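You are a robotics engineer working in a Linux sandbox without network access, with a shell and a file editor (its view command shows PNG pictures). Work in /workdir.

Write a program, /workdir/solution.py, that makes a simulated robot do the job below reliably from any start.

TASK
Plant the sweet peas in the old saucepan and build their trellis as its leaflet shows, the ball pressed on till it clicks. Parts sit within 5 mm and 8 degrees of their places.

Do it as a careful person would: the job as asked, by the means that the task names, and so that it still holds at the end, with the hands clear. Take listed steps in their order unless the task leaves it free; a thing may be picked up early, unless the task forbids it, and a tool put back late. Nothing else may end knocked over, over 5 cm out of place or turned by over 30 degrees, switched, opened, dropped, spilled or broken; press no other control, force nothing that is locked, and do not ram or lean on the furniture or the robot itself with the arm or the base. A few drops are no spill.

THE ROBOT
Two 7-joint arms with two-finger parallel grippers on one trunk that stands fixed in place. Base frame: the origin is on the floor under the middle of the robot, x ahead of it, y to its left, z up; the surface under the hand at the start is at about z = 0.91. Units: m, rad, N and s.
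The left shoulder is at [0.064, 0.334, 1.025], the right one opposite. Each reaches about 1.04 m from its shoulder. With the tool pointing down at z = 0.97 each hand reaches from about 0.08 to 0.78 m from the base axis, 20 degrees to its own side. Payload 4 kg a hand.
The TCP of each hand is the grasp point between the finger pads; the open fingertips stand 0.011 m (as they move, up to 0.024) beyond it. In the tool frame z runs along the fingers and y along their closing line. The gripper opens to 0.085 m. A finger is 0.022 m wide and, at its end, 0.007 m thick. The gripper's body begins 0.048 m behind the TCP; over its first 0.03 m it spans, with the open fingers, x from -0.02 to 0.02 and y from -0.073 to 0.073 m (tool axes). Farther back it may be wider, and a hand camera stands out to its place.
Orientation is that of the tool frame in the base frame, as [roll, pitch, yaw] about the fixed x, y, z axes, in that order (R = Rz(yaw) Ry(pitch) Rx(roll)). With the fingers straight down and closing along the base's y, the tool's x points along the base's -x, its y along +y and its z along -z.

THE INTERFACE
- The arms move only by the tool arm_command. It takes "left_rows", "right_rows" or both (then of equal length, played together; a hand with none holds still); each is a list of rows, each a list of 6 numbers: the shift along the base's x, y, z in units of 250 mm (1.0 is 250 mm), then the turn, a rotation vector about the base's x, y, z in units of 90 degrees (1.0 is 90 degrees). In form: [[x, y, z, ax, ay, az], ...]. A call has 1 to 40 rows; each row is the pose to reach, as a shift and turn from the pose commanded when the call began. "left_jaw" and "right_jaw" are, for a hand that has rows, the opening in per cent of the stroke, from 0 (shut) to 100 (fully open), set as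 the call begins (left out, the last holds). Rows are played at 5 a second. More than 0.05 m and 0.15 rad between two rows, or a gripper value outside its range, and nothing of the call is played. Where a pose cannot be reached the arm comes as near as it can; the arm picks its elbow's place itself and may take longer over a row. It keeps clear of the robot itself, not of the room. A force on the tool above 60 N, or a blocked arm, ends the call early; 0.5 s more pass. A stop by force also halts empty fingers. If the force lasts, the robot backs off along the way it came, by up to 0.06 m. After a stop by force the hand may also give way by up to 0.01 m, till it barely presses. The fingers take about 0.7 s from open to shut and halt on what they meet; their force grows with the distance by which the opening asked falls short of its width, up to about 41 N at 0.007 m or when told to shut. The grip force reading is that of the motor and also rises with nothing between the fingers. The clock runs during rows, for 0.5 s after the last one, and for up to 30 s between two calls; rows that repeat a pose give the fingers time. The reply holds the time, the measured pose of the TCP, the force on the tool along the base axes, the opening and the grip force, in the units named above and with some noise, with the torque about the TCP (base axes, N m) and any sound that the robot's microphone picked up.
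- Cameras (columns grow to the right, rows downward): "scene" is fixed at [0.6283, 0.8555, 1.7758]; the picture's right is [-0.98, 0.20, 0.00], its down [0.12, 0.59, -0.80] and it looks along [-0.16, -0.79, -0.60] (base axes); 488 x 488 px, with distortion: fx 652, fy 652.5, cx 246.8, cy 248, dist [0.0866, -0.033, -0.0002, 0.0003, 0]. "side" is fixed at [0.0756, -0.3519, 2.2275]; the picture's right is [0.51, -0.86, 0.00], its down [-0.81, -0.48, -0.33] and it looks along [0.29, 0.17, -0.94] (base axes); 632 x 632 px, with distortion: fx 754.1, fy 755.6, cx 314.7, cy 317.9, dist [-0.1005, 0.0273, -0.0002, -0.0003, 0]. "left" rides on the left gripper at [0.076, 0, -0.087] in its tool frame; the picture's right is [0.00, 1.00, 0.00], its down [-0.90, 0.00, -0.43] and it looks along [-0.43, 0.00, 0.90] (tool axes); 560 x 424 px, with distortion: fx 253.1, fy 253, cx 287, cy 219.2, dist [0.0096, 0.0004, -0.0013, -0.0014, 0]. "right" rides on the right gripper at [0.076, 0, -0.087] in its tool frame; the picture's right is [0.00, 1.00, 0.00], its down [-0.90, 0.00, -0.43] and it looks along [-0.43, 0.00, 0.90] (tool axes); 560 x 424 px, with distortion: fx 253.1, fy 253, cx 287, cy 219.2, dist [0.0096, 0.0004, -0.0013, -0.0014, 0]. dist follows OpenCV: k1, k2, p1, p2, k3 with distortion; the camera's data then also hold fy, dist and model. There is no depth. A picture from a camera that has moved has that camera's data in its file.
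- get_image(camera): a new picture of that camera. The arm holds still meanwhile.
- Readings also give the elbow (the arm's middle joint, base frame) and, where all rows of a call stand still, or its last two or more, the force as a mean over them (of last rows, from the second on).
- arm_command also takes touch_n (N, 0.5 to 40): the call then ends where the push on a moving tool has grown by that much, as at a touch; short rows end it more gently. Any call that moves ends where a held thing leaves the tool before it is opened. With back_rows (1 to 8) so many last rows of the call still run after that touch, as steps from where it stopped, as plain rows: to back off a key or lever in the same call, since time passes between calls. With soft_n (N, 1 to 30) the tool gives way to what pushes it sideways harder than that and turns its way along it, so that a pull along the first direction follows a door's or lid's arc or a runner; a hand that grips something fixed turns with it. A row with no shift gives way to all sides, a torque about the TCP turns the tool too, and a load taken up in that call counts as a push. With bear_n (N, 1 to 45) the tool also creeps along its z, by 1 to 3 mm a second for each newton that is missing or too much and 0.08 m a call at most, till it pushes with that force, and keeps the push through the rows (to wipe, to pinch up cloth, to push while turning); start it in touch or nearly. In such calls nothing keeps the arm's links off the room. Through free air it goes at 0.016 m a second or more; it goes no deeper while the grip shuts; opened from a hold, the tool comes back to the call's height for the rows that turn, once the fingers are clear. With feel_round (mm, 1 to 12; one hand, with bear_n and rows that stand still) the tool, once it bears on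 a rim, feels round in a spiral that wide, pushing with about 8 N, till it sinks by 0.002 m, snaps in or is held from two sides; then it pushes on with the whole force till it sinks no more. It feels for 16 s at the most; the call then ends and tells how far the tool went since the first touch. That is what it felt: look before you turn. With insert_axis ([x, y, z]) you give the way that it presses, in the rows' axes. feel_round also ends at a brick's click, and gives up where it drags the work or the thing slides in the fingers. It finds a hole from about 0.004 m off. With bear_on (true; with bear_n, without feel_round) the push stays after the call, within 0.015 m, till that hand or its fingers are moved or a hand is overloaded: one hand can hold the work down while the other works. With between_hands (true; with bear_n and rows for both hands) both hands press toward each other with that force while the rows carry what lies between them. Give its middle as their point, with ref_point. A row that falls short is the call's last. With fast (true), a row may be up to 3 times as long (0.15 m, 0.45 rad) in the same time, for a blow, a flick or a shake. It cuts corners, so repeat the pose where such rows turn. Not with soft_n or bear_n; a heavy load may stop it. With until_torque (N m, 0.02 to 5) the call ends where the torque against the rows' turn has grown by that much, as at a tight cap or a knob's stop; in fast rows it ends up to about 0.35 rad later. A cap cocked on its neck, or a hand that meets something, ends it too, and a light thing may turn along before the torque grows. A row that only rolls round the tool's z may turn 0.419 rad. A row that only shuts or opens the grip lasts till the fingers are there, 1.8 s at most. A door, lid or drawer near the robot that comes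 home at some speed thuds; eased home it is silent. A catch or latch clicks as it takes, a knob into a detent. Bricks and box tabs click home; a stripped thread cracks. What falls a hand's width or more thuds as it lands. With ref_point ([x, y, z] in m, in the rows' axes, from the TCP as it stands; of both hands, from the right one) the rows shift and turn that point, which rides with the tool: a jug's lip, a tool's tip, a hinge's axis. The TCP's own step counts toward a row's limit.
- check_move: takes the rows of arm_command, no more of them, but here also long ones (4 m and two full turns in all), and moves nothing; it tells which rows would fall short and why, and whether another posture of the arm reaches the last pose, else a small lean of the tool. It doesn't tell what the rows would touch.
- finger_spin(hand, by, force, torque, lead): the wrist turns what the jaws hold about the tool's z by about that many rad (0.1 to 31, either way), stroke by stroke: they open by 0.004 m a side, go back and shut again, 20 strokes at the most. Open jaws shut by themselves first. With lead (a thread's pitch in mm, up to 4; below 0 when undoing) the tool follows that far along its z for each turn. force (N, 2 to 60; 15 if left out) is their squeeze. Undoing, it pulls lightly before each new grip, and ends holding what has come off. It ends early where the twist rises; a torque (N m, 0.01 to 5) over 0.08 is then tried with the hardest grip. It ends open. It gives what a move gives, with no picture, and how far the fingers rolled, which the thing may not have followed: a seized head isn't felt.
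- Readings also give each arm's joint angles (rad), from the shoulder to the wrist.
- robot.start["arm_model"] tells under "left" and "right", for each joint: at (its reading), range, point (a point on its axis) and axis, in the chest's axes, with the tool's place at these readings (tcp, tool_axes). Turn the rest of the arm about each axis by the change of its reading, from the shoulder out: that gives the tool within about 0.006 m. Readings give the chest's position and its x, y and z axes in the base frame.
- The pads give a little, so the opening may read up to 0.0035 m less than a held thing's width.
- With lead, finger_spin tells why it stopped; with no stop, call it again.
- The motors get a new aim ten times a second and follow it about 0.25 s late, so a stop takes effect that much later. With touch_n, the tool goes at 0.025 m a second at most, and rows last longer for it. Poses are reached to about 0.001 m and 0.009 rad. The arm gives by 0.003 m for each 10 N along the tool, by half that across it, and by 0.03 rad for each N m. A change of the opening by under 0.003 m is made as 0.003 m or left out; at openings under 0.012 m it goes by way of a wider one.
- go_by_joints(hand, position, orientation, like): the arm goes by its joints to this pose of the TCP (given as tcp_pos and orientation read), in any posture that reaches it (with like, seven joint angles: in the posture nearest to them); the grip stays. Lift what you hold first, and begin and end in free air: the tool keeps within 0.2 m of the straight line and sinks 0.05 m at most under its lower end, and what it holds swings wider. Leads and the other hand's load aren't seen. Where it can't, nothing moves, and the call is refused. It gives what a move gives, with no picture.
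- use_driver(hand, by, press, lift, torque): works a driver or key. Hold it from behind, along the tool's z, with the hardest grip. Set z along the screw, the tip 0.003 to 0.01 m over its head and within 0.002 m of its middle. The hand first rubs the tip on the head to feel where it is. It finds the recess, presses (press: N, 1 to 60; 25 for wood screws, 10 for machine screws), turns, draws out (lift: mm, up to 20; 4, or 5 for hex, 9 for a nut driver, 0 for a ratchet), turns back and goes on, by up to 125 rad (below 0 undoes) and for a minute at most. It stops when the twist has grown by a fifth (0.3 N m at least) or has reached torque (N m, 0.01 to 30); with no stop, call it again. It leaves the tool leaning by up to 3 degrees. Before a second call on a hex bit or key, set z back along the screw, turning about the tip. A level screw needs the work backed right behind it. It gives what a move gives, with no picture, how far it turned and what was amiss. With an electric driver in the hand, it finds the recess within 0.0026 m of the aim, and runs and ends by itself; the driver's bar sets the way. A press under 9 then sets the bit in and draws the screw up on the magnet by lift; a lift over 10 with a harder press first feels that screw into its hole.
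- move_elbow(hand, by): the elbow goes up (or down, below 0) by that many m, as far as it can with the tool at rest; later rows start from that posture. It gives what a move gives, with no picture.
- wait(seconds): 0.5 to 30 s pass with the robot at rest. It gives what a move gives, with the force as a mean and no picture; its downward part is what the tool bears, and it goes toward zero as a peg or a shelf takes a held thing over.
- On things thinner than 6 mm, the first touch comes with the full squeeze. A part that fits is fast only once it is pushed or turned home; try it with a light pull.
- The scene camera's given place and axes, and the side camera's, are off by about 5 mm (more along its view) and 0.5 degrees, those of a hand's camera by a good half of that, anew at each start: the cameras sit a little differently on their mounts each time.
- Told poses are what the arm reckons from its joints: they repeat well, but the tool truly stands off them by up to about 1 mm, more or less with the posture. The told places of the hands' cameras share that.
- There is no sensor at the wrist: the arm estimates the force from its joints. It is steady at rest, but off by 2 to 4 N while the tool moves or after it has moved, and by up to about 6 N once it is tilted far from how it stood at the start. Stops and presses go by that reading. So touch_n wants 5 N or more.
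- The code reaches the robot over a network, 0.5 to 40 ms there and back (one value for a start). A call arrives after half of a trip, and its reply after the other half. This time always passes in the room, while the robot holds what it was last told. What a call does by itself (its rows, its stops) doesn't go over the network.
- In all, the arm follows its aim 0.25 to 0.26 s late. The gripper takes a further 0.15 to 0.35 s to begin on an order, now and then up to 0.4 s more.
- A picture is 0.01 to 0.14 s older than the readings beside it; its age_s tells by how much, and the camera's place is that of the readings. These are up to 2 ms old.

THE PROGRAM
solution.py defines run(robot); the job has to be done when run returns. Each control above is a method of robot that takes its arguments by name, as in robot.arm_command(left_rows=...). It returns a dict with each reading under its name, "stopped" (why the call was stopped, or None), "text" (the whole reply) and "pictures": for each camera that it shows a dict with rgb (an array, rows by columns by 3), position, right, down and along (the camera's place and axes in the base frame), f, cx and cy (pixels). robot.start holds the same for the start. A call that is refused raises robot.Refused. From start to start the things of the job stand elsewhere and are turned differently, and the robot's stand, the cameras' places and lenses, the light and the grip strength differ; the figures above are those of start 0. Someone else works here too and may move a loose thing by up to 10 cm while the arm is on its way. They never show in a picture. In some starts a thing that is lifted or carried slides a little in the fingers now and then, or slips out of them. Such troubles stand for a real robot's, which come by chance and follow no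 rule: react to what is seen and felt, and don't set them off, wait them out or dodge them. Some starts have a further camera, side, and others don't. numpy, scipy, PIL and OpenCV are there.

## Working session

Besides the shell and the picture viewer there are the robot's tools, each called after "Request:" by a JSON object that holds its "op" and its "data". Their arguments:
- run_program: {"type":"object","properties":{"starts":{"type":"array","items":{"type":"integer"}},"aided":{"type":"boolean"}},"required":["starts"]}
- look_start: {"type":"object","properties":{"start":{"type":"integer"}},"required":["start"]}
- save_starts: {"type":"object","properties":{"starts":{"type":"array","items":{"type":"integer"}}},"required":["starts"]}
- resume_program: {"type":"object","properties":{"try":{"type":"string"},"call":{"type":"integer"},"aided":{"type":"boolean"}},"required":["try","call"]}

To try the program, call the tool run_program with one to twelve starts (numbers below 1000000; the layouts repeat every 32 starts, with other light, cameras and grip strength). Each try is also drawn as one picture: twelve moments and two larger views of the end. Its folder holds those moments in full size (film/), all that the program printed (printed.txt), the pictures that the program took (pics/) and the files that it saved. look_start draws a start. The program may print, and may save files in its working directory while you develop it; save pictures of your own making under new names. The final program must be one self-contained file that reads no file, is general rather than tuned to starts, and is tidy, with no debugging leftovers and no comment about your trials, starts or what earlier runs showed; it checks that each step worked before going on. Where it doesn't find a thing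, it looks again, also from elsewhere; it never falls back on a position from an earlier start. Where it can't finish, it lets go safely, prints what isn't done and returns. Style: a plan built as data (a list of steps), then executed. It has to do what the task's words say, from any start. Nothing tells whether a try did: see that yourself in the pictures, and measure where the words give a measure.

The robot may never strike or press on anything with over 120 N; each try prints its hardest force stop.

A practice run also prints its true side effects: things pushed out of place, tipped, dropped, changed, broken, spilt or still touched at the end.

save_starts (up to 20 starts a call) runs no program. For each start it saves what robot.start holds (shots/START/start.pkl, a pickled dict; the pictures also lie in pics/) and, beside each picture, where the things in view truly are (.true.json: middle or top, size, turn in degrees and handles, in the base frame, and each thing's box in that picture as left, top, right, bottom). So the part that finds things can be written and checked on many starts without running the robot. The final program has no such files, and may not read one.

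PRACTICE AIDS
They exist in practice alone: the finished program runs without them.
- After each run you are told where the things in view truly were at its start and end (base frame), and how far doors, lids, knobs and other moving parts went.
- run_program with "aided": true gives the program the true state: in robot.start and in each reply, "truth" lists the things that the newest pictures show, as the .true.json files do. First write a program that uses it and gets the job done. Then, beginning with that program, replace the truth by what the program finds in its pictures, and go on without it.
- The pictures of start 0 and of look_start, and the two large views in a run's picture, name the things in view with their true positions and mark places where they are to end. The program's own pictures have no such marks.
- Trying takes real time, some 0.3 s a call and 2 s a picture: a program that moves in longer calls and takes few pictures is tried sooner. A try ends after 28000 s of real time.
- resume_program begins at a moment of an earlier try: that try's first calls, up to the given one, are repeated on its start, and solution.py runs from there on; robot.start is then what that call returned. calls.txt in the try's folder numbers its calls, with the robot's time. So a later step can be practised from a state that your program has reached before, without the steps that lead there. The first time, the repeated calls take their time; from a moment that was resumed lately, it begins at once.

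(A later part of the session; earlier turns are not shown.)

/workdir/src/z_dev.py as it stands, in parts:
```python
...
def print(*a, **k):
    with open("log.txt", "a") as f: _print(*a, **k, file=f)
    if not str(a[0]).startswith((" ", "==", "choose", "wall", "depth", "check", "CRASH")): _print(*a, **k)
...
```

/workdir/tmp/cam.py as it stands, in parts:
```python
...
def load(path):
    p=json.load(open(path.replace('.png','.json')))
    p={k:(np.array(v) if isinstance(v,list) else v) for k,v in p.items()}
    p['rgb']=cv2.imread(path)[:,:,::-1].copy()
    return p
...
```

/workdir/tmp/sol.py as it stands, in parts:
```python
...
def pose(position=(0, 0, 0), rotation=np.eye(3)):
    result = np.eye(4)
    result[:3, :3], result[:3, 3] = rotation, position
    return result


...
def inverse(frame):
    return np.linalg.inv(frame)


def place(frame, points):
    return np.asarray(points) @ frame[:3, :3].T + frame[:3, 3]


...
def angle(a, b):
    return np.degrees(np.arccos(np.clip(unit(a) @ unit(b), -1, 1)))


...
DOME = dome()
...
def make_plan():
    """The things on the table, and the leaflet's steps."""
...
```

Request:
{"op": "run_program", "data": {"starts": [1,3,4,11], "aided": true}}

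```text
start 1: the program ran to its end; ended at 467 s after 329 calls; force stops 0; side effects: none; picture: runs/020_start1/film.png
truly, at the start (base frame, m): old red saucepan middle [0.509, -0.08, 0.962], turned -91.0 degrees; white trellis hoop middle [0.411, -0.407, 0.918], turned 79.0 degrees; sweet pea seedling middle [0.357, -0.07, 0.951], turned -90.0 degrees; blue trellis hoop middle [0.629, 0.061, 0.918], turned -92.0 degrees; sweet pea seedling middle [0.338, -0.134, 0.951], turned -82.0 degrees; beaded cane middle [0.569, -0.445, 1.06], turned -87.0 degrees; sweet pea label middle [0.572, -0.494, 0.962], turned -87.0 degrees; sweet pea seedling middle [0.362, -0.271, 0.951], turned -3.0 degrees; beaded cane middle [0.566, -0.395, 1.06], turned -87.0 degrees; beaded cane middle [0.564, -0.345, 1.06], turned -87.0 degrees; green trellis dome middle [0.472, 0.115, 0.948], turned -86.0 degrees; yellow ball finial middle [0.455, -0.285, 0.925], turned 39.0 degrees; cane rack middle [0.567, -0.42, 0.93], turned -87.0 degrees; trellis leaflet middle [0.816, -0.11, 1.043], turned -90.0 degrees; small pink saucer middle [0.652, 0.28, 0.919], turned -90.0 degrees
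truly, at the end (base frame, m): old red saucepan middle [0.509, -0.08, 0.962], turned -91.0 degrees; white trellis hoop middle [0.511, -0.146, 1.156], turned -91.0 degrees; sweet pea seedling middle [0.53, -0.11, 0.991], turned -107.0 degrees; blue trellis hoop middle [0.511, -0.146, 1.083], turned -91.0 degrees; sweet pea seedling middle [0.529, -0.18, 0.991], turned -104.0 degrees; beaded cane middle [0.476, -0.201, 1.07], turned -60.0 degrees; sweet pea label middle [0.445, -0.181, 0.997], turned -90.0 degrees; sweet pea seedling middle [0.469, -0.145, 0.991], turned 17.0 degrees; beaded cane middle [0.478, -0.09, 1.07], turned -45.0 degrees; beaded cane middle [0.573, -0.146, 1.07], turned -61.0 degrees; green trellis dome middle [0.525, -0.145, 1.237], turned -91.0 degrees; yellow ball finial middle [0.509, -0.145, 1.283], turned -168.0 degrees
All steps are done.

start 3: the program ran to its end; ended at 844 s after 578 calls; force stops 0; side effects: st dome on the floor; picture: runs/020_start3/film.png
truly, at the start (base frame, m): old red saucepan middle [0.502, -0.125, 0.962], turned -90.0 degrees; white trellis hoop middle [0.422, -0.47, 0.918], turned -4.0 degrees; sweet pea seedling middle [0.351, -0.118, 0.951], turned -86.0 degrees; blue trellis hoop middle [0.61, -0.015, 0.918], turned -85.0 degrees; sweet pea seedling middle [0.327, -0.217, 0.951], turned -157.0 degrees; beaded cane middle [0.592, -0.47, 1.06], turned -69.0 degrees; sweet pea label middle [0.61, -0.516, 0.962], turned -69.0 degrees; sweet pea seedling middle [0.36, -0.3, 0.951], turned -1.0 degrees; beaded cane middle [0.575, -0.423, 1.06], turned -69.0 degrees; beaded cane middle [0.557, -0.376, 1.06], turned -69.0 degrees; green trellis dome middle [0.447, 0.062, 0.948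], turned -81.0 degrees; yellow ball finial middle [0.471, -0.323, 0.925], turned -20.0 degrees; cane rack middle [0.583, -0.446, 0.93], turned -69.0 degrees; trellis leaflet middle [0.816, -0.16, 1.043], turned -90.0 degrees; small pink saucer middle [0.652, 0.23, 0.919], turned -90.0 degrees
truly, at the end (base frame, m): old red saucepan middle [0.502, -0.125, 0.962], turned -90.0 degrees; white trellis hoop middle [0.501, -0.192, 1.156], turned 150.0 degrees; sweet pea seedling middle [0.524, -0.156, 0.991], turned -106.0 degrees; blue trellis hoop middle [0.506, -0.191, 1.083], turned -93.0 degrees; sweet pea seedling middle [0.523, -0.224, 0.991], turned -151.0 degrees; beaded cane middle [0.47, -0.246, 1.07], turned -50.0 degrees; sweet pea label middle [0.438, -0.226, 0.997], turned -90.0 degrees; sweet pea seedling middle [0.462, -0.19, 0.991], turned 25.0 degrees; beaded cane middle [0.47, -0.135, 1.07], turned -48.0 degrees; beaded cane middle [0.566, -0.19, 1.07], turned -45.0 degrees; green trellis dome middle [0.235, -0.425, 0.021], turned 133.0 degrees; yellow ball finial middle [0.394, 0.06, 0.925], turned 148.0 degrees; small pink saucer middle [0.652, 0.23, 0.919], turned -90.0 degrees; bare succulent middle [0.772, 0.17, 0.945], turned -90.0 degrees
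Trouble with step 'press on the ball': the saucepan was not where it had been.
Trouble with step 'press on the ball': the saucepan was not where it had been.
Trouble with step 'press on the ball': not found: saucepan.
Trouble with step 'press on the ball': not found: saucepan.
Trouble with step 'press on the ball': not found: saucepan.
Trouble with step 'press on the ball': not found: saucepan.
Trouble with step 'press on the ball': not found: saucepan.
Trouble with step 'press on the ball': not found: saucepan.
Giving up: step 'press on the ball' keeps failing.
Not done: press on the ball.

start 4: the program ran to its end; ended at 519 s after 358 calls; force stops 0; side effects: none; picture: runs/020_start4/film.png
truly, at the start (base frame, m): old red saucepan middle [0.502, -0.025, 0.962], turned -90.0 degrees; white trellis hoop middle [0.411, -0.374, 0.918], turned 11.0 degrees; sweet pea seedling middle [0.357, -0.02, 0.951], turned -90.0 degrees; blue trellis hoop middle [0.597, 0.168, 0.918], turned -96.0 degrees; sweet pea seedling middle [0.372, -0.155, 0.951], turned 88.0 degrees; beaded cane middle [0.586, -0.364, 1.06], turned -113.0 degrees; sweet pea label middle [0.567, -0.41, 0.962], turned -113.0 degrees; sweet pea seedling middle [0.419, -0.232, 0.951], turned 21.0 degrees; beaded cane middle [0.606, -0.318, 1.06], turned -113.0 degrees; beaded cane middle [0.625, -0.272, 1.06], turned -113.0 degrees; green trellis dome middle [0.382, 0.136, 0.948], turned -90.0 degrees; yellow ball finial middle [0.359, -0.095, 0.925], turned -4.0 degrees; cane rack middle [0.596, -0.341, 0.93], turned -113.0 degrees
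truly, at the end (base frame, m): old red saucepan middle [0.502, -0.025, 0.962], turned -90.0 degrees; white trellis hoop middle [0.501, -0.092, 1.156], turned 150.0 degrees; sweet pea seedling middle [0.524, -0.124, 0.991], turned -116.0 degrees; blue trellis hoop middle [0.505, -0.09, 1.083], turned -90.0 degrees; sweet pea seedling middle [0.523, -0.056, 0.991], turned 91.0 degrees; beaded cane middle [0.47, -0.146, 1.07], turned -92.0 degrees; sweet pea label middle [0.438, -0.127, 0.997], turned -90.0 degrees; sweet pea seedling middle [0.463, -0.09, 0.991], turned 44.0 degrees; beaded cane middle [0.47, -0.035, 1.07], turned -59.0 degrees; beaded cane middle [0.566, -0.09, 1.07], turned -90.0 degrees; green trellis dome middle [0.517, -0.09, 1.237], turned -90.0 degrees; yellow ball finial middle [0.501, -0.09, 1.283], turned -142.0 degrees
Trouble with step 'stand cane 3 in its ferrule': the part slipped out of the right hand.
All steps are done.

start 11: the program ran to its end; ended at 605 s after 410 calls; force stops 0; side effects: none; picture: runs/020_start11/film.png
truly, at the start (base frame, m): old red saucepan middle [0.402, -0.125, 0.962], turned -90.0 degrees; white trellis hoop middle [0.337, -0.485, 0.918], turned -12.0 degrees; sweet pea seedling middle [0.251, -0.115, 0.951], turned -86.0 degrees; blue trellis hoop middle [0.48, 0.048, 0.918], turned -76.0 degrees; sweet pea seedling middle [0.555, -0.248, 0.951], turned 23.0 degrees; beaded cane middle [0.546, -0.431, 1.06], turned -90.0 degrees; sweet pea label middle [0.546, -0.481, 0.962], turned -90.0 degrees; sweet pea seedling middle [0.322, -0.332, 0.951], turned 78.0 degrees; beaded cane middle [0.547, -0.381, 1.06], turned -90.0 degrees; beaded cane middle [0.547, -0.331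, 1.06], turned -90.0 degrees; green trellis dome middle [0.296, -0.01, 0.948], turned -92.0 degrees; yellow ball finial middle [0.571, -0.539, 0.925], turned -5.0 degrees; cane rack middle [0.546, -0.406, 0.93], turned -90.0 degrees; trellis leaflet middle [0.716, -0.16, 1.043], turned -90.0 degrees; small pink saucer middle [0.552, 0.23, 0.919], turned -90.0 degrees
truly, at the end (base frame, m): old red saucepan middle [0.4, -0.125, 0.962], turned -89.0 degrees; white trellis hoop middle [0.4, -0.192, 1.156], turned 151.0 degrees; sweet pea seedling middle [0.36, -0.191, 0.991], turned -119.0 degrees; blue trellis hoop middle [0.406, -0.19, 1.083], turned -89.0 degrees; sweet pea seedling middle [0.421, -0.226, 0.991], turned 35.0 degrees; beaded cane middle [0.37, -0.246, 1.07], turned -58.0 degrees; sweet pea label middle [0.337, -0.227, 0.998], turned -88.0 degrees; sweet pea seedling middle [0.42, -0.155, 0.991], turned 109.0 degrees; beaded cane middle [0.369, -0.135, 1.07], turned -45.0 degrees; beaded cane middle [0.465, -0.189, 1.07], turned -60.0 degrees; green trellis dome middle [0.393, -0.205, 1.237], turned 151.0 degrees; yellow ball finial middle [0.401, -0.191, 1.283], turned -145.0 degrees
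All steps are done.
```

```bash
cd /workdir; awk '/white hoop done/{f=1} f' runs/020_start3/log.txt | cut -c1-220 | head -70
```

```text
== white hoop done at call 292 t 417 cpu 43
choose dome right aside False leeway 0 w 0.007 tilt 45 az 180 above 1 at [0.4308 0.0598 0.91  ]
  #293 t419 r arm jaw=25 p[ 0.4391 -0.2288  1.2181] F[-0.2 -0.2 -3.1] w0.0208 g0  
  fit 301_confirm_43: DOME [0.1 -0.0 -0.0|0.1 -0.0 -0.1] 309/372
  #303 t443 r arm touch=8 p[0.415  0.0155 0.9701] F[-2.4 -1.8  2.1] w0.0208 g0  
  #304 t444 r arm jaw=0 p[0.4149 0.0149 0.9707] F[-1.5 -1.5  1.6] w0.0067 g29  
  #306 t451 r go_  p[ 0.2576 -0.0452  1.1026] F[1.1 0.  0.6] w0.0067 g28  qerr 0.06
  #308 t455 r go_  p[ 0.4766 -0.2294  1.3124] F[-0.6  0.2 -0.4] w0.0070 g29  qerr 0.10
  #309 t456 l arm jaw=100 p[ 0.4676 -0.0581  1.2836] F[-2.6  0.5 -1.5] w0.0851 g0  
  #310 t457 l go_  p[ 0.4684 -0.0561  1.2834] F[ 0.   1.9 -0.5] w0.0851 g0  qerr 0.11
  fit 312_measure_44: DOME [0.7 -0.3 -0.0|0.2 0.2 -0.6] 0/392,4/328; CANE [1.1 -0.1 -0.2|1.0 -0.0 0.0] 113/157,5/22; CANE [-0.1 -0.1 0.0|-0.1 0.2 0.0] 47/104,0/4; CANE [-0.3 -0.4 -0.1|0.1 0.1 -0.0] 69/111,20/22
  fit 315_measure_45: DOME [0.2 -0.2 0.7|0.2 0.0 -0.3] 0/360,5/328; CANE [-0.5 0.1 -0.2|0.2 -0.0 0.0] 112/158,17/33; CANE [-0.3 -1.0 0.1|0.7 0.1 0.0] 52/84,0/4; CANE [-0.3 -0.3 -0.1|0.1 -0.2 -0.0] 68/115,25/31
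  fit 318_measure_46: DOME [1.0 0.6 0.6|0.7 -0.1 -0.5] 0/360,9/335; CANE [-0.3 -0.0 -0.1|0.0 0.0 0.0] 119/161,19/34; CANE [0.0 -0.2 0.0|0.2 -0.0 0.0] 44/82,0/3; CANE [0.3 -0.2 -0.1|0.1 -0.1 -0.0] 64/111,28/30
  #320 t462 r arm touch=6 p[ 0.4765 -0.2352  1.2823] F[-1.2 -0.9  3.2] w0.0070 g29 stopped in row 4 (right hand): TOUCH 
  #321 t464 r arm touch=6 p[ 0.4759 -0.2353  1.2823] F[-0.7  0.2  3.7] w0.0070 g29 stopped in row 5 (right hand): TOUCH 
  fit 323_measure_47: DOME [0.9 0.4 0.7|0.7 -0.0 -0.6] 0/358,8/339; CANE [-0.2 0.0 -0.1|0.1 0.0 -0.0] 112/159,21/43; CANE [-0.2 0.1 0.0|-0.1 -0.2 0.0] 49/83,0/5; CANE [0.2 -0.0 -0.0|0.0 -0.2 -0.0] 71/114,27/32
  fit 327_measure_48: DOME [0.5 0.7 0.5|0.4 -0.2 0.0] 0/355,8/336; CANE [-0.1 0.1 -0.0|-0.5 -0.1 0.0] 116/167,23/38; CANE [0.2 0.3 -0.0|-0.5 0.4 0.0] 51/95,0/3; CANE [0.0 0.3 -0.1|-0.8 0.1 -0.0] 71/111,30/33
  fit 330_measure_49: DOME [0.6 1.0 0.5|0.5 -0.3 0.0] 0/365,6/337; CANE [0.1 -0.1 -0.1|-0.1 -0.1 -0.0] 121/166,17/36; CANE [0.0 0.0 0.0|-0.1 -0.1 -0.0] 49/96,0/3; CANE [0.0 0.0 -0.0|0.0 0.1 -0.0] 69/110,25/29
  fit 333_measure_50: DOME [0.3 -0.5 0.8|0.2 -0.0 -0.3] 0/351,6/346; CANE [0.1 -0.0 -0.1|0.1 0.0 0.0] 119/164,18/33; CANE [-0.0 -0.0 0.0|-0.0 0.0 -0.0] 53/96,0/3; CANE [0.0 -0.0 -0.0|-0.1 -0.1 -0.0] 71/110,15/28
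  #335 t470 r arm touch=6 p[ 0.4756 -0.2328  1.2799] F[-0.1  0.3  0.4] w0.0070 g29 stopped in row 6 (right hand): TOUCH 
  #336 t472 r arm touch=6 p[ 0.4753 -0.2327  1.2796] F[-0.5 -0.8  2.1] w0.0070 g29 stopped in row 5 (right hand): TOUCH 
  fit 338_measure_51: DOME [0.2 -0.7 0.4|0.2 0.3 -0.6] 0/352,6/356; CANE [-0.3 0.2 -0.0|-0.1 -0.1 0.0] 113/169,21/35; CANE [-0.5 0.4 -0.0|-0.2 -0.7 0.0] 50/90,0/4; CANE [-0.2 0.1 0.1|0.3 -0.4 -0.0] 70/110,29/38
  fit 342_measure_52: DOME [0.4 1.0 0.5|0.4 -0.4 0.2] 0/363,7/344; CANE [-0.3 -0.1 -0.1|-0.2 0.4 -0.0] 116/167,20/33; CANE [-0.0 -0.1 0.0|-0.2 0.5 -0.0] 50/94,0/3; CANE [0.1 -0.7 0.0|-0.4 0.4 -0.0] 67/112,28/30
  fit 345_measure_53: DOME [0.4 1.5 0.3|0.4 -0.5 0.4] 0/362,5/344; CANE [0.2 0.2 -0.1|0.1 0.1 0.0] 108/161,21/34; CANE [0.2 0.0 0.0|-0.0 0.0 -0.0] 52/100,0/4; CANE [0.1 0.1 -0.0|-0.0 -0.0 -0.0] 68/110,20/29
  #347 t477 r arm touch=6 p[ 0.4743 -0.2315  1.2789] F[ 0.2 -0.6  3.5] w0.0070 g29 stopped in row 4 (right hand): TOUCH 
  #348 t479 r arm touch=6 p[ 0.4751 -0.2315  1.2786] F[-0.2 -1.1  1.8] w0.0070 g29 stopped in row 5 (right hand): TOUCH 
  fit 350_measure_54: DOME [-0.4 -0.6 -0.3|-0.3 0.1 0.1] 0/358,8/340; CANE [-0.2 0.2 -0.0|-0.2 0.0 -0.0] 116/163,20/35; CANE [-0.4 0.2 -0.0|-0.3 -0.3 0.0] 55/94,0/4; CANE [-0.1 0.1 -0.0|0.1 -0.1 -0.0] 73/111,28/38
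  fit 354_measure_55: DOME [0.4 -0.1 0.2|-0.1 -0.4 0.3] 0/354,8/348; CANE [0.3 -0.6 -0.1|0.1 -0.0 -0.0] 107/160,16/33; CANE [0.2 -0.3 0.1|0.2 0.2 -0.0] 51/97,0/1; CANE [0.5 -0.4 -0.0|-0.0 0.1 -0.0] 70/114,20/30
  #356 t483 r arm touch=6 p[ 0.4716 -0.2303  1.2783] F[ 0.1 -0.6  2.4] w0.0070 g29 stopped in row 5 (right hand): TOUCH 
  #357 t485 r arm touch=6 p[ 0.4728 -0.2306  1.2771] F[-0.5 -1.3  3.5] w0.0070 g28 stopped in row 6 (right hand): TOUCH 
  #358 t487 r arm touch=6 p[ 0.4723 -0.2309  1.2769] F[-1.3 -0.5  1.6] w0.0070 g28 stopped in row 6 (right hand): TOUCH 
  fit 360_measure_56: DOME [1.6 2.4 1.1|1.2 -0.7 -0.1] 0/364,4/352; CANE [-0.1 0.3 -0.0|-0.1 -0.2 -0.0] 112/169,14/37; CANE [-0.2 0.3 -0.0|-0.1 -0.5 0.0] 50/92,0/3; CANE [-0.3 0.3 -0.0|0.1 -0.5 -0.0] 70/115,30/39
  fit 364_measure_57: DOME [0.1 0.2 -0.4|-0.0 0.0 -0.0] 0/367,5/354; CANE [0.6 -0.1 0.0|0.1 0.1 -0.0] 112/160,14/33; CANE [0.5 -0.1 0.0|0.1 0.4 0.0] 45/97,0/0; CANE [0.1 0.0 -0.0|0.0 0.4 -0.0] 69/114,21/34
  fit 367_measure_58: DOME [1.3 1.7 1.1|1.1 -0.5 -0.3] 0/364,9/359; CANE [-0.1 -0.1 0.0|-0.1 0.0 -0.0] 114/160,15/31; CANE [0.2 -0.1 0.0|0.1 0.1 0.0] 45/98,0/0; CANE [0.2 -0.1 -0.0|0.0 0.0 -0.0] 69/113,24/29
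  #369 t493 r arm touch=6 p[ 0.4717 -0.2319  1.2754] F[-0.7  1.1  3.1] w0.0067 g28 stopped in row 8 (right hand): TOUCH 
  #370 t494 r arm touch=6 p[ 0.4719 -0.2312  1.2744] F[-0.1 -0.4  1.6] w0.0067 g29 stopped in row 5 (right hand): TOUCH 
  #371 t496 r arm touch=6 p[ 0.4724 -0.2314  1.2726] F[-1.8 -0.6 -0.1] w0.0067 g29 stopped in row 5 (right hand): TOUCH 
  #372 t497 r arm touch=6 p[ 0.4725 -0.2319  1.2695] F[-1.3 -1.4  2.7] w0.0067 g28  
  #373 t498 r arm touch=6 p[ 0.4727 -0.231   1.2676] F[-0.6 -0.9  0.2] w0.0070 g29 stopped in row 3 (right hand): TOUCH 
  #374 t499 r arm touch=6 p[ 0.4723 -0.2312  1.2651] F[-0.9 -0.6  1.8] w0.0067 g28 stopped in row 3 (right hand): TOUCH 
  #375 t500 r arm touch=6 p[ 0.4723 -0.2322  1.2634] F[-1.6 -1.2  2.3] w0.0067 g28 stopped in row 2 (right hand): TOUCH 
  #376 t502 r arm touch=6 p[ 0.4717 -0.2315  1.2629] F[-0.9 -1.3  2.1] w0.0067 g28 stopped in row 2 (right hand): TOUCH 
  #378 t504 r arm jaw=16 p[ 0.4732 -0.2309  1.2639] F[-1.6 -0.5 -0.8] w0.0141 g0   heard: thud
  #379 t506 r arm touch=8 p[ 0.4569 -0.2583  1.2953] F[-0.2  0.4 -0.7] w0.0141 g0   heard: thud, thud, thud
  fit 381_check_59: DOME [0.4 -0.3 0.1|0.2 0.3 -0.3] 0/419,6/356
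check dome 0.016284755106722372 [ 0.0004  0.0038  0.005   0.0048  0.0011 -0.0136]
   dome: err[282.4 236.6 1271.6] true z[-0.068, 0.109] tilt 131 yaw 133.0 (mine -90.7)
== dome done at call 381 t 506 cpu 53
choose ball right aside False leeway 0 w 0.03 tilt 88 az 0 above 0 at [ 0.4899 -0.3302  0.925 ]
  #382 t513 r arm jaw=52 p[ 0.4568 -0.2583  1.2953] F[-0.4  0.  -0.7] w0.0442 g0  
  fit 385_confirm_60: BALL [-0.1 0.2 0.0|2.0 3.8 2.2] 74/94
  #387 t521 r arm touch=8 p[ 0.4649 -0.3273  0.9419] F[-0.2 -1.5  2.1] w0.0442 g0  
  #388 t522 r arm jaw=0 p[ 0.4646 -0.3272  0.9416] F[ 0.  -1.5  1.8] w0.0294 g29  
  #393 t534 l arm jaw=100 p[ 0.4682 -0.0566  1.2836] F[-1.4  0.2 -0.3] w0.0851 g0  
  fit 396_measure_61: BALL [-0.4 0.2 -0.6|-0.6 1.5 0.0] 15/27,68/82; DOME [-0.0 0.1 -0.0|-0.0 -0.0 -0.0] 0/352,0/554
Trouble with step 'press on the ball': the saucepan was not where it had been.
  #403 t547 l arm jaw=100 p[0.3656 0.0846 1.243 ] F[-1.   1.3  0.6] w0.0851 g0  
  fit 406_measure_62: BALL [-1.0 -0.9 -0.0|-1.7 2.2 -0.0] 15/21,69/82; DOME [-0.0 0.1 -0.0|-0.0 -0.0 -0.0] 0/351,0/558
  fit 409_confirm_63: SMALL_MARKS [0.4 -0.0 -0.0|0.0 0.0 0.3] 9/19,0/0,0/10
Trouble with step 'press on the ball': the saucepan was not where it had been.
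  fit 411_measure_64: BALL [0.7 0.8 0.0|0.8 -0.8 0.0] 0/0,72/82
  #415 t567 r arm touch=6 p[ 0.3854 -0.4528  0.9412] F[-0.4  0.2  2.3] w0.0291 g29 stopped in row 4 (right hand): TOUCH 
  #416 t568 r arm touch=6 p[ 0.3859 -0.4526  0.9412] F[-0.7  0.7  2.5] w0.0291 g29 stopped in row 1 (right hand): TOUCH 
  #418 t570 r arm jaw=43 p[ 0.3857 -0.4525  0.9421] F[-1.6  0.   0.3] w0.0368 g0  
  #419 t572 r arm touch=8 p[ 0.3854 -0.4414  0.9856] F[-1.   0.5 -0.6] w0.0368 g0  
  #422 t576 r go_  p[ 0.293  -0.3841  1.2061] F[ 0.4 -0.7 -1.8] w0.0368 g0  qerr 0.09
  fit 423_confirm_65: BALL [-0.0 -0.0 -0.0|0.0 -0.2 0.0] 84/92,35/40
choose ball right aside False leeway 0 w 0.03 tilt 60 az 0 above 0 at [ 0.36   -0.4681  0.925 ]
  #424 t578 r arm jaw=52 p[ 0.2932 -0.3842  1.2058] F[ 0.2 -0.7 -1.7] w0.0442 g0  
  fit 426_confirm_66: BALL [0.9 -1.1 -0.0|-0.0 -5.2 3.0] 89/92
```

```bash
cd /workdir; for s in 1 3 4 11; do echo "--- $s"; grep -h "^choose\|heard\|Trouble\|REFUSED\|no path\|not where\|err\[.*" runs/020_start$s/log.txt | awk '/survey done/{f=1} 1' | cut -c1-170 | sed -n '14,44p'; done
```

```text
--- 1
choose seedling 2 right aside False leeway 0 w 0.038 tilt 0 az 0 above 0 at [ 0.3554 -0.0695  0.91  ]
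   seedling 2: err[-1.2 -0.3 1.5] true z[0.95, 1.032] tilt 0 yaw -107.0 (mine -105.8)
choose seedling 3 right aside False leeway 0 w 0.038 tilt 0 az 0 above 0 at [ 0.337  -0.1334  0.91  ]
   seedling 3: err[-0.4 0.4 1.9] true z[0.95, 1.032] tilt 0 yaw -104.0 (mine -120.6)
choose seedling 1 right aside False leeway 0 w 0.038 tilt 0 az 0 above 0 at [ 0.362  -0.2708  0.91  ]
   seedling 1: err[-1.1 0.4 2.0] true z[0.95, 1.032] tilt 0 yaw 17.0 (mine -75.9)
choose label right aside False leeway 0 w 0.016 tilt 50 az -20 above 0 at [ 0.5704 -0.4952  0.9151]
   label: err[-1.1 -0.1 -0.4] true z[0.95, 1.045] tilt 0 yaw -90.0 (mine -87.8)
choose cane 2 right aside False leeway 0 w 0.008 tilt 60 az 0 above 0 at [ 0.5624 -0.3442  0.9153]
   cane 2: err[-0.9 -0.1 0.8] true z[0.925, 1.215] tilt 0 yaw -61.0 (mine -60.7)
choose cane 3 right aside False leeway 0 w 0.008 tilt 60 az 0 above 0 at [ 0.5654 -0.394   0.9153]
   cane 3: err[-0.7 0.4 1.0] true z[0.925, 1.215] tilt 0 yaw -45.0 (mine -46.2)
choose cane 1 right aside False leeway 0 w 0.008 tilt 60 az 0 above 0 at [ 0.5681 -0.4444  0.9154]
   cane 1: err[-1.1 0.3 0.8] true z[0.925, 1.215] tilt 0 yaw -60.0 (mine -60.4)
choose blue hoop right aside False leeway 0.002 w 0.0244 tilt 40 az 90 above 0 at [0.6252 0.062  0.91  ]
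   blue hoop: err[-0.7 0.4 -0.3] true z[1.075, 1.091] tilt 0 yaw -91.0 (mine -91.5)
choose white hoop right aside False leeway 0 w 0.0186 tilt 40 az -90 above 1 at [ 0.4118 -0.409   0.91  ]
   white hoop: err[-4.7 -3.3 0.2] true z[1.148, 1.164] tilt 0 yaw -91.0 (mine -210.9)
choose dome right aside False leeway 0 w 0.007 tilt 45 az 180 above 1 at [0.4553 0.1141 0.91  ]
   dome: err[-0.2 0.0 -0.8] true z[1.199, 1.275] tilt 0 yaw -91.0 (mine -91.1)
choose ball right aside False leeway 0 w 0.03 tilt 60 az 0 above 0 at [ 0.4682 -0.2728  0.925 ]
  #323 t461 r arm touch=16 p[ 0.4932 -0.1466  1.2969] F[ 1.9  0.7 -1.9] w0.0299 g34 stopped in row 15 (right hand): TOUCH  heard: snap
   ball: err[-1.1 -0.2 0.1] true z[1.263, 1.302] tilt 0 yaw -168.0 (mine -74.5)
--- 3
choose seedling 1 right aside False leeway 0 w 0.038 tilt 0 az 0 above 0 at [ 0.3513 -0.1192  0.91  ]
   seedling 1: err[-0.4 -0.6 1.6] true z[0.95, 1.032] tilt 0 yaw -106.0 (mine -105.0)
choose seedling 3 right aside False leeway 0 w 0.038 tilt 0 az 0 above 0 at [ 0.3274 -0.2179  0.91  ]
   seedling 3: err[-0.3 -1.3 2.3] true z[0.95, 1.032] tilt 0 yaw -151.0 (mine -89.8)
choose seedling 2 right aside False leeway 0 w 0.038 tilt 0 az 0 above 0 at [ 0.3605 -0.3004  0.91  ]
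   seedling 2: err[-0.3 -0.9 1.8] true z[0.95, 1.032] tilt 0 yaw 25.0 (mine -59.8)
choose label right aside False leeway 0 w 0.016 tilt 62 az -25 above 0 at [ 0.61   -0.517   0.9151]
   label: err[0.3 0.3 0.6] true z[0.95, 1.045] tilt 0 yaw -89.0 (mine -89.0)
choose cane 3 right aside False leeway 0 w 0.008 tilt 60 az 0 above 0 at [ 0.5572 -0.3761  0.9149]
   cane 3: err[-0.7 -0.1 1.7] true z[0.925, 1.215] tilt 0 yaw -46.0 (mine -45.4)
choose cane 1 right aside False leeway 0 w 0.008 tilt 60 az 0 above 0 at [ 0.5744 -0.4234  0.915 ]
   cane 1: err[-0.2 0.0 1.9] true z[0.925, 1.215] tilt 0 yaw -45.0 (mine -45.6)
choose cane 2 right aside False leeway 0 w 0.008 tilt 60 az 0 above 0 at [ 0.5923 -0.4701  0.9151]
   cane 2: err[-0.5 -0.4 1.7] true z[0.925, 1.215] tilt 0 yaw -45.0 (mine -44.5)
choose blue hoop left aside False leeway 0 w 0.0244 tilt 60 az -90 above 1 at [ 0.6067 -0.0151  0.91  ]
   blue hoop: err[0.7 -1.2 -0.7] true z[1.075, 1.091] tilt 0 yaw -94.0 (mine -93.7)
choose white hoop right aside False leeway 0 w 0.0186 tilt 30 az 90 above 1 at [ 0.4221 -0.4736  0.9099]
   white hoop: err[-0.1 3.8 -0.1] true z[1.148, 1.164] tilt 0 yaw 149.0 (mine 29.9)
choose dome right aside False leeway 0 w 0.007 tilt 45 az 180 above 1 at [0.4308 0.0598 0.91  ]
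  #378 t504 r arm jaw=16 p[ 0.4732 -0.2309  1.2639] F[-1.6 -0.5 -0.8] w0.0141 g0   heard: thud
  #379 t506 r arm touch=8 p[ 0.4569 -0.2583  1.2953] F[-0.2  0.4 -0.7] w0.0141 g0   heard: thud, thud, thud
   dome: err[282.4 236.6 1271.6] true z[-0.068, 0.109] tilt 131 yaw 133.0 (mine -90.7)
choose ball right aside False leeway 0 w 0.03 tilt 88 az 0 above 0 at [ 0.4899 -0.3302  0.925 ]
Trouble with step 'press on the ball': the saucepan was not where it had been.
Trouble with step 'press on the ball': the saucepan was not where it had been.
choose ball right aside False leeway 0 w 0.03 tilt 60 az 0 above 0 at [ 0.36   -0.4681  0.925 ]
Trouble with step 'press on the ball': not found: saucepan.
Trouble with step 'press on the ball': not found: saucepan.
Trouble with step 'press on the ball': not found: saucepan.
Trouble with step 'press on the ball': not found: saucepan.
Trouble with step 'press on the ball': not found: saucepan.
--- 4
choose seedling 2 right aside False leeway 0 w 0.038 tilt 0 az 0 above 0 at [ 0.3723 -0.1545  0.91  ]
   seedling 2: err[0.7 1.0 1.6] true z[0.95, 1.032] tilt 0 yaw 91.0 (mine -75.0)
choose seedling 1 right aside False leeway 0 w 0.038 tilt 0 az 0 above 0 at [ 0.3573 -0.0199  0.91  ]
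   seedling 1: err[-0.2 -0.1 1.6] true z[0.95, 1.032] tilt 0 yaw -116.0 (mine -120.0)
choose seedling 3 right aside False leeway 0 w 0.038 tilt 0 az 0 above 0 at [ 0.4204 -0.2308  0.91  ]
   seedling 3: err[0.5 0.3 2.4] true z[0.95, 1.032] tilt 0 yaw 44.0 (mine -75.2)
choose label right aside False leeway 0 w 0.016 tilt 44 az 0 above 0 at [ 0.5673 -0.4101  0.915 ]
   label: err[-0.7 0.9 -0.8] true z[0.95, 1.045] tilt 0 yaw -90.0 (mine -88.2)
choose cane 3 right aside False leeway 0 w 0.008 tilt 60 az 0 above 0 at [ 0.6251 -0.2715  0.9153]
   cane 3: err[0.2 -0.5 0.7] true z[0.925, 1.215] tilt 0 yaw -90.0 (mine -90.5)
choose cane 2 right aside False leeway 0 w 0.008 tilt 60 az 0 above 0 at [ 0.6054 -0.3181  0.9153]
   cane 2: err[0.2 -0.2 1.3] true z[0.925, 1.215] tilt 0 yaw -59.0 (mine -59.7)
choose cane 1 right aside False leeway 0 w 0.008 tilt 60 az 0 above 0 at [ 0.5856 -0.3645  0.9154]
Trouble with step 'stand cane 3 in its ferrule': the part slipped out of the right hand.
choose cane 1 right aside False leeway 0 w 0.008 tilt 60 az 0 above 0 at [ 0.5873 -0.3657  0.9154]
   cane 1: err[-0.3 -0.3 0.3] true z[0.925, 1.215] tilt 0 yaw -92.0 (mine -90.0)
choose blue hoop left aside False leeway 0 w 0.0244 tilt 50 az -90 above 1 at [0.5944 0.1698 0.9099]
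   blue hoop: err[0.3 0.5 -0.8] true z[1.075, 1.091] tilt 0 yaw -90.0 (mine -89.8)
choose white hoop right aside False leeway 0 w 0.0186 tilt 30 az -90 above 1 at [ 0.4119 -0.3776  0.9098]
   white hoop: err[-0.6 4.9 -0.0] true z[1.148, 1.164] tilt 0 yaw 150.0 (mine 29.7)
choose dome right aside False leeway 0 w 0.007 tilt 45 az 180 above 1 at [0.3663 0.1369 0.91  ]
  REFUSED 310 go_by_joints it found no way there; nothing moved {'position': [0.402, 0.128, 1.262], 'orientation': [3.106, -1.239, 1.266], 'like': [0.121, 0.02, -0.523, 1
   dome: err[-0.6 0.9 -0.5] true z[1.199, 1.275] tilt 0 yaw -90.0 (mine -90.1)
choose ball right aside False leeway 0 w 0.03 tilt 60 az 0 above 0 at [ 0.3787 -0.0958  0.925 ]
  #351 t512 r arm touch=22 p[ 0.4908 -0.0958  1.2948] F[-0.1 -1.4  1.6] w0.0295 g22 stopped in row 14 (right hand): TOUCH  heard: snap
   ball: err[1.1 0.2 0.6] true z[1.263, 1.302] tilt 0 yaw -142.0 (mine -60.5)
--- 11
choose seedling 1 right aside False leeway 0 w 0.038 tilt 0 az 0 above 0 at [ 0.321  -0.3333  0.91  ]
   seedling 1: err[-1.1 -0.2 2.4] true z[0.95, 1.032] tilt 0 yaw 109.0 (mine -60.0)
choose seedling 3 right aside False leeway 0 w 0.038 tilt 0 az 0 above 0 at [ 0.5536 -0.2484  0.91  ]
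   seedling 3: err[-0.2 1.0 2.8] true z[0.95, 1.032] tilt 0 yaw 34.0 (mine -75.2)
choose seedling 2 right aside False leeway 0 w 0.038 tilt 0 az 0 above 0 at [ 0.249  -0.1152  0.91  ]
   seedling 2: err[-0.5 -0.2 2.5] true z[0.95, 1.032] tilt 0 yaw -120.0 (mine -120.1)
choose label right aside False leeway 0 w 0.016 tilt 38 az 0 above 0 at [ 0.5444 -0.4814  0.915 ]
   label: err[-2.1 0.4 0.7] true z[0.95, 1.045] tilt 0 yaw -89.0 (mine -90.5)
choose cane 1 right aside False leeway 0 w 0.008 tilt 60 az 0 above 0 at [ 0.5457 -0.3312  0.9151]
   cane 1: err[-1.5 -2.7 1.1] true z[0.925, 1.215] tilt 0 yaw -61.0 (mine -60.1)
choose cane 3 right aside False leeway 0 w 0.008 tilt 60 az 0 above 0 at [ 0.5452 -0.3811  0.9151]
   cane 3: err[-0.4 0.2 1.9] true z[0.925, 1.215] tilt 0 yaw -45.0 (mine -45.6)
choose cane 2 right aside False leeway 0 w 0.008 tilt 45 az 0 above 0 at [ 0.5444 -0.4313  0.9152]
   cane 2: err[-1.0 -1.1 0.9] true z[0.925, 1.215] tilt 0 yaw -58.0 (mine -58.9)
choose blue hoop left aside False leeway 0 w 0.0244 tilt 50 az -90 above 1 at [0.475  0.0479 0.9099]
   blue hoop: err[-0.8 -0.2 -1.0] true z[1.075, 1.091] tilt 0 yaw -89.0 (mine -89.1)
choose white hoop right aside False leeway 0 w 0.0186 tilt 50 az -90 above 1 at [ 0.3343 -0.4888  0.9098]
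   white hoop: err[-1.4 3.6 0.0] true z[1.148, 1.164] tilt 0 yaw 151.0 (mine 30.2)
choose dome right aside False leeway 0 w 0.007 tilt 30 az 180 above 0 at [ 0.2777 -0.0089  0.91  ]
   dome: err[-0.3 -0.3 -0.8] true z[1.199, 1.275] tilt 0 yaw 151.0 (mine -209.3)
choose ball right aside True leeway 0 w 0.0395 tilt 90 az 0 above 0 at [ 0.5902 -0.5422  0.925 ]
choose ball right aside False leeway 0 w 0.03 tilt 75 az 0 above 1 at [ 0.2746 -0.4816  0.925 ]
  #404 t599 r arm touch=16 p[ 0.3905 -0.2011  1.2915] F[-0.3  0.3 -0.3] w0.0296 g45 stopped in row 11 (right hand): TOUCH  heard: snap
   ball: err[-1.3 -0.5 0.7] true z[1.263, 1.302] tilt 0 yaw -145.0 (mine -44.0)
```

```bash
cd /workdir; cat tmp/show.py; cat tmp/mont.py; ls runs/020_start3/pics | grep png | sed -n '1,6p'; python - <<'E'
import pickle
d=pickle.load(open('/workdir/runs/020_start3/fit_312_measure_44.pkl','rb')); print([(v[0],v[1]) for v in d['views']])
E
ls runs/020_start3/pics | grep -c png; grep -B6 -A8 "slipped" runs/020_start4/log.txt | cut -c1-200
```

```text
"""show.py RUN TAGGLOB... : overlays of saved fits"""
import glob,pickle,sys
from dev import *
import sol
from types import SimpleNamespace as NS
def pic_file(run,n,h):
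    l=[f for f in sorted(glob.glob(f'{run}/pics/*.png')) if '/000_' not in f]
    if '005_' in run: n=[1,2,6,8,10,12,14,17,20,22,25,28,32].index(n)+1
    assert h in l[n-1],(n,h,l[n-1])
    return [l[n-1]]
def load_fit(f,run=None):
    d=pickle.load(open(f,'rb')); run=run or f.rsplit('/',1)[0]; V=[]
    if not glob.glob(run+'/pics'): run=run.rsplit('/',1)[0]
    for n,h,frame,free in d['views']:
        v=View(cam.load(pic_file(run,n,h)[0]),h,np.eye(4),np.array([[0,0,-5,0.01,0]])); v.frame=frame; v.free=np.unpackbits(free).reshape(v.free.shape).astype(np.float32); v.number=n; V.append(v)
    d['views']=V; d['shapes']=[getattr(sol,b[0]) for b in d['before']]
    d['known']=[NS(name=n,shape=getattr(sol,s),frame=fr) for n,s,fr in d['things'] if fr is not None and not any(np.allclose(fr,b[1]) for b in d['before'])]
    for v in V: v.heed(d['known'])
    return d
def fitpic(v,items,size=620):
    im=draw(v,items,3,True); k=size/max(im.shape[:2]); im=cv2.resize(im,None,fx=k,fy=k,interpolation=cv2.INTER_AREA if k<1 else cv2.INTER_CUBIC)
    if v.frame[2,1]<0: im=cv2.rotate(im,cv2.ROTATE_180)
    cv2.putText(im,f'{v.number}{v.hand[0]}',(5,18),0,0.6,(0,255,255),2); return im
if __name__=='__main__':
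    run=glob.glob(f'/workdir/runs/{sys.argv[1]}*')[0]; ims=[]
    for t in sys.argv[2:]:
        for f in sorted(glob.glob(f'{run}/**/fit_{t}*.pkl',recursive=True)):
            d=load_fit(f); ims+=[fitpic(v,list(zip(d['shapes'],d['after'])),460) for v in d['views']]
    mont.mont(ims,4 if len(ims)>3 else len(ims))
import cv2,glob,numpy as np,sys
def g(im,gm=0.6): return (255*(im/255.)**gm).astype(np.uint8)
def mont(ims,cols,out='/workdir/tmp/a.png'):
    h=max(i.shape[0] for i in ims); w=max(i.shape[1] for i in ims)
    ims=[cv2.copyMakeBorder(i,0,h-i.shape[0],0,w-i.shape[1],cv2.BORDER_CONSTANT) for i in ims]
    while len(ims)%cols: ims.append(np.zeros_like(ims[0]))
    cv2.imwrite(out,np.vstack([np.hstack(ims[i:i+cols]) for i in range(0,len(ims),cols)]))
if __name__=='__main__':
    run=sys.argv[1]; cols=int(sys.argv[2]); sc=float(sys.argv[3])
    ims=[]
    for n in sys.argv[4:]:
        for f in sorted(glob.glob(f'/workdir/runs/{run}*/pics/{n}*.png')):
            im=g(cv2.imread(f))
            if 'left' in f or 'right' in f: im=cv2.rotate(im,cv2.ROTATE_180)
            im=cv2.resize(im,None,fx=sc,fy=sc,interpolation=cv2.INTER_CUBIC if sc>1 else cv2.INTER_AREA)
            cv2.putText(im,f.split('/')[-1][:-4],(5,18),0,0.6,(0,255,255),2)
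            ims.append(im)
    mont(ims,cols)
000_left.png
000_right.png
000_scene.png
000_side.png
001_left.png
002_right.png
[(89, 'left'), (90, 'right')]
192
choose cane 1 right aside False leeway 0 w 0.008 tilt 60 az 0 above 0 at [ 0.5856 -0.3645  0.9154]
  #203 t283 r arm jaw=26 p[ 0.4206 -0.048   1.1406] F[-1.2 -1.3  1.1] w0.0223 g0  
  fit 205_confirm_28: ? [0.1 -0.1 -0.0|-0.0 -0.0 -0.0] 360/382
  #207 t288 r arm touch=8 p[ 0.5765 -0.3572  1.1047] F[-0.6 -2.7  1.5] w0.0223 g0  
  #208 t289 r arm jaw=0 p[ 0.5764 -0.3572  1.1046] F[-0.3 -1.6  0.3] w0.0077 g23  
  #210 t292 r go_  p[ 0.5661 -0.3199  1.1694] F[-4.   4.9  5.7] w0.0000 g19 stopped (right hand): the held thing left the tool qerr 0.38
Trouble with step 'stand cane 3 in its ferrule': the part slipped out of the right hand.
  #211 t294 r arm jaw=17 p[ 0.5671 -0.3207  1.1685] F[ 0.7 -1.1  0.2] w0.0149 g0  
  #215 t300 r go_  p[ 0.4927 -0.3854  1.2079] F[-0.8 -0.1 -0.4] w0.0149 g0  qerr 0.23
  #216 t302 r go_  p[ 0.4783 -0.3626  1.2056] F[-0.4 -0.6 -0.5] w0.0149 g0  qerr 0.40
  fit 217_confirm_29: ? [2.3 -1.4 0.2|0.4 -0.2 -1.8] 250/261,166/179
choose cane 1 right aside False leeway 0 w 0.008 tilt 60 az 0 above 0 at [ 0.5873 -0.3657  0.9154]
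  #218 t304 r arm jaw=26 p[ 0.4785 -0.3625  1.2054] F[-0.4 -0.6 -0.5] w0.0220 g0  
  #220 t310 r go_  p[ 0.5477 -0.3342  1.128 ] F[-0.6 -0.7 -0.2] w0.0220 g0  qerr 0.06
  fit 221_confirm_30: ? [0.0 0.3 0.0|0.0 -0.1 -0.0] 362/383
```

```bash
cd /workdir/tmp; python show.py 020_start3 301_ 312_ 330_ && echo ok
```

```text
ok
```

View /workdir/tmp/a.png

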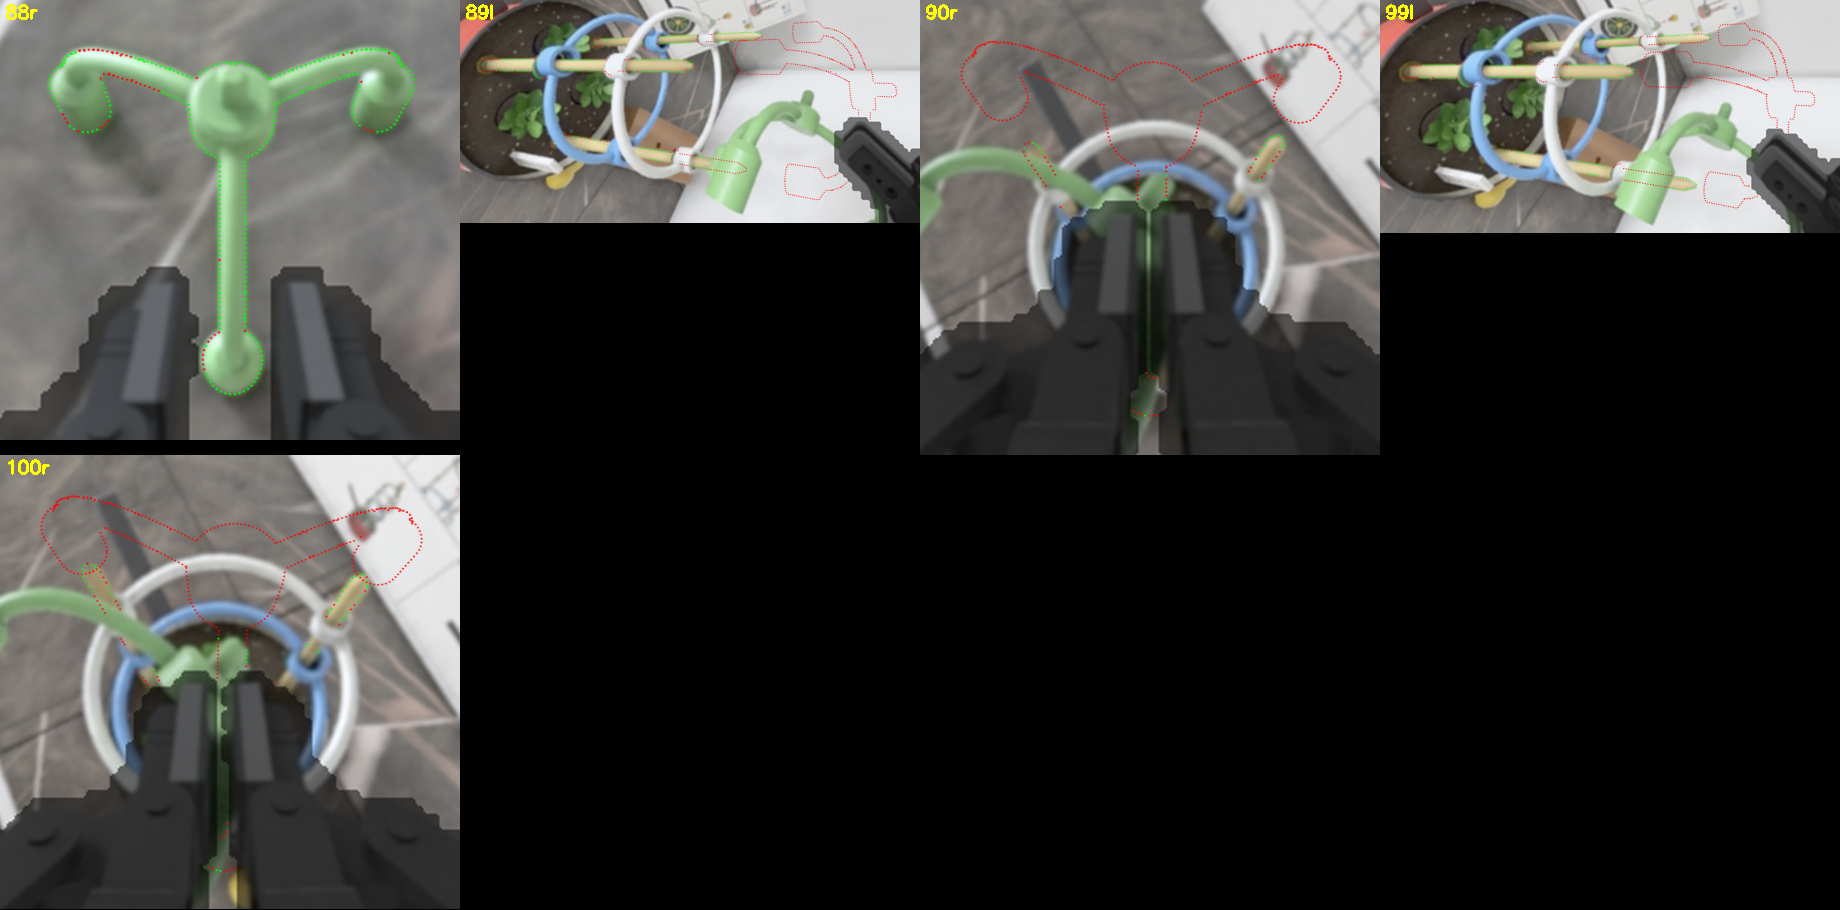

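```bash
cd /workdir; sed -n '303,311p' runs/020_start3/calls.txt; cat > solution.py <<'E'
def run(robot):
    r = robot.start
    print(r["t"], r["right_tcp_pos"], r["right_orientation"], r["right_width"], r["right_joint angles"])
    for c in ("right", "scene"):
        o = robot.get_image(camera=c)
        tr = o["truth"]; tr = tr["things"] if isinstance(tr, dict) else tr
        print([{k: t[k] for k in ("centre", "tilt", "yaw", "foot_top_z")} for t in tr if "dome" in t["name"]])
E
```

```text
303 442.9 s arm_command
304 444.3 s arm_command
305 446.1 s arm_command
306 450.6 s go_by_joints
307 453.3 s go_by_joints
308 455.1 s go_by_joints
309 455.8 s arm_command
310 457.2 s go_by_joints
311 457.2 s get_image
```

Request:
{"op": "resume_program", "data": {"try": "020_start3", "call": 306, "aided": true}}

```text
start 3: the program ran to its end; ended at 451 s after 2 calls; force stops 0; side effects: st dome is still touched; picture: runs/021_start3/film.png
truly, at the start (base frame, m): old red saucepan middle [0.502, -0.125, 0.962], turned -90.0 degrees; white trellis hoop middle [0.422, -0.47, 0.918], turned -4.0 degrees; sweet pea seedling middle [0.351, -0.118, 0.951], turned -86.0 degrees; blue trellis hoop middle [0.61, -0.015, 0.918], turned -85.0 degrees; sweet pea seedling middle [0.327, -0.217, 0.951], turned -157.0 degrees; beaded cane middle [0.592, -0.47, 1.06], turned -69.0 degrees; sweet pea label middle [0.61, -0.516, 0.962], turned -69.0 degrees; sweet pea seedling middle [0.36, -0.3, 0.951], turned -1.0 degrees; beaded cane middle [0.575, -0.423, 1.06], turned -69.0 degrees; beaded cane middle [0.557, -0.376, 1.06], turned -69.0 degrees; green trellis dome middle [0.447, 0.062, 0.948], turned -81.0 degrees; yellow ball finial middle [0.471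, -0.323, 0.925], turned -20.0 degrees; cane rack middle [0.583, -0.446, 0.93], turned -69.0 degrees; trellis leaflet middle [0.816, -0.16, 1.043], turned -90.0 degrees; small pink saucer middle [0.652, 0.23, 0.919], turned -90.0 degrees
truly, at the end (base frame, m): old red saucepan middle [0.502, -0.125, 0.962], turned -90.0 degrees; white trellis hoop middle [0.501, -0.192, 1.156], turned 149.0 degrees; sweet pea seedling middle [0.524, -0.156, 0.991], turned -106.0 degrees; blue trellis hoop middle [0.506, -0.191, 1.083], turned -94.0 degrees; sweet pea seedling middle [0.523, -0.224, 0.991], turned -151.0 degrees; beaded cane middle [0.47, -0.246, 1.07], turned -43.0 degrees; sweet pea label middle [0.437, -0.226, 0.997], turned -89.0 degrees; sweet pea seedling middle [0.462, -0.19, 0.991], turned 25.0 degrees; beaded cane middle [0.47, -0.135, 1.07], turned -48.0 degrees; beaded cane middle [0.566, -0.191, 1.07], turned -45.0 degrees; green trellis dome middle [0.234, -0.013, 1.051], turned -49.0 degrees; yellow ball finial middle [0.471, -0.323, 0.925], turned -20.0 degrees
450.6 [0.2576, -0.045, 1.1023] [-2.112, -0.55, 0.44] 0.0067 [1.293, -0.086, 1.218, 2.321, -1.117, 1.269, 1.285]
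[{'centre': [0.234, -0.013, 1.051], 'tilt': 70, 'yaw': -49.0, 'foot_top_z': [0.975, 1.127]}]
[{'centre': [0.234, -0.013, 1.051], 'tilt': 70, 'yaw': -49.0, 'foot_top_z': [0.975, 1.127]}]
```

```bash
cd /workdir/tmp; ls ../runs/021_start3/pics; python mont.py 021_ 3 1 00 && python - <<'E'
from sol import *
np.set_printoptions(precision=3,suppress=True)
things,steps=make_plan(); top=things[8]
T=pose([0.2576, -0.045, 1.1023],Rotation.from_euler('xyz',[-2.112, -0.55, 0.44]).as_matrix())
g=top.grips[3]; P=T@inverse(g.tool); print(angle(P[:3,2],Z), place(P,DOME.middle), place(P,DOME.cloud)[:,2].min(), T)
E
```

```text
349_right.json
349_right.png
350_scene.json
350_scene.pngTraceback (most recent call last):
  File "/workdir/tmp/mont.py", line 18, in <module>
    mont(ims,cols)
    ~~~~^^^^^^^^^^
  File "/workdir/tmp/mont.py", line 4, in mont
    h=max(i.shape[0] for i in ims); w=max(i.shape[1] for i in ims)
ValueError: max() iterable argument is empty
```

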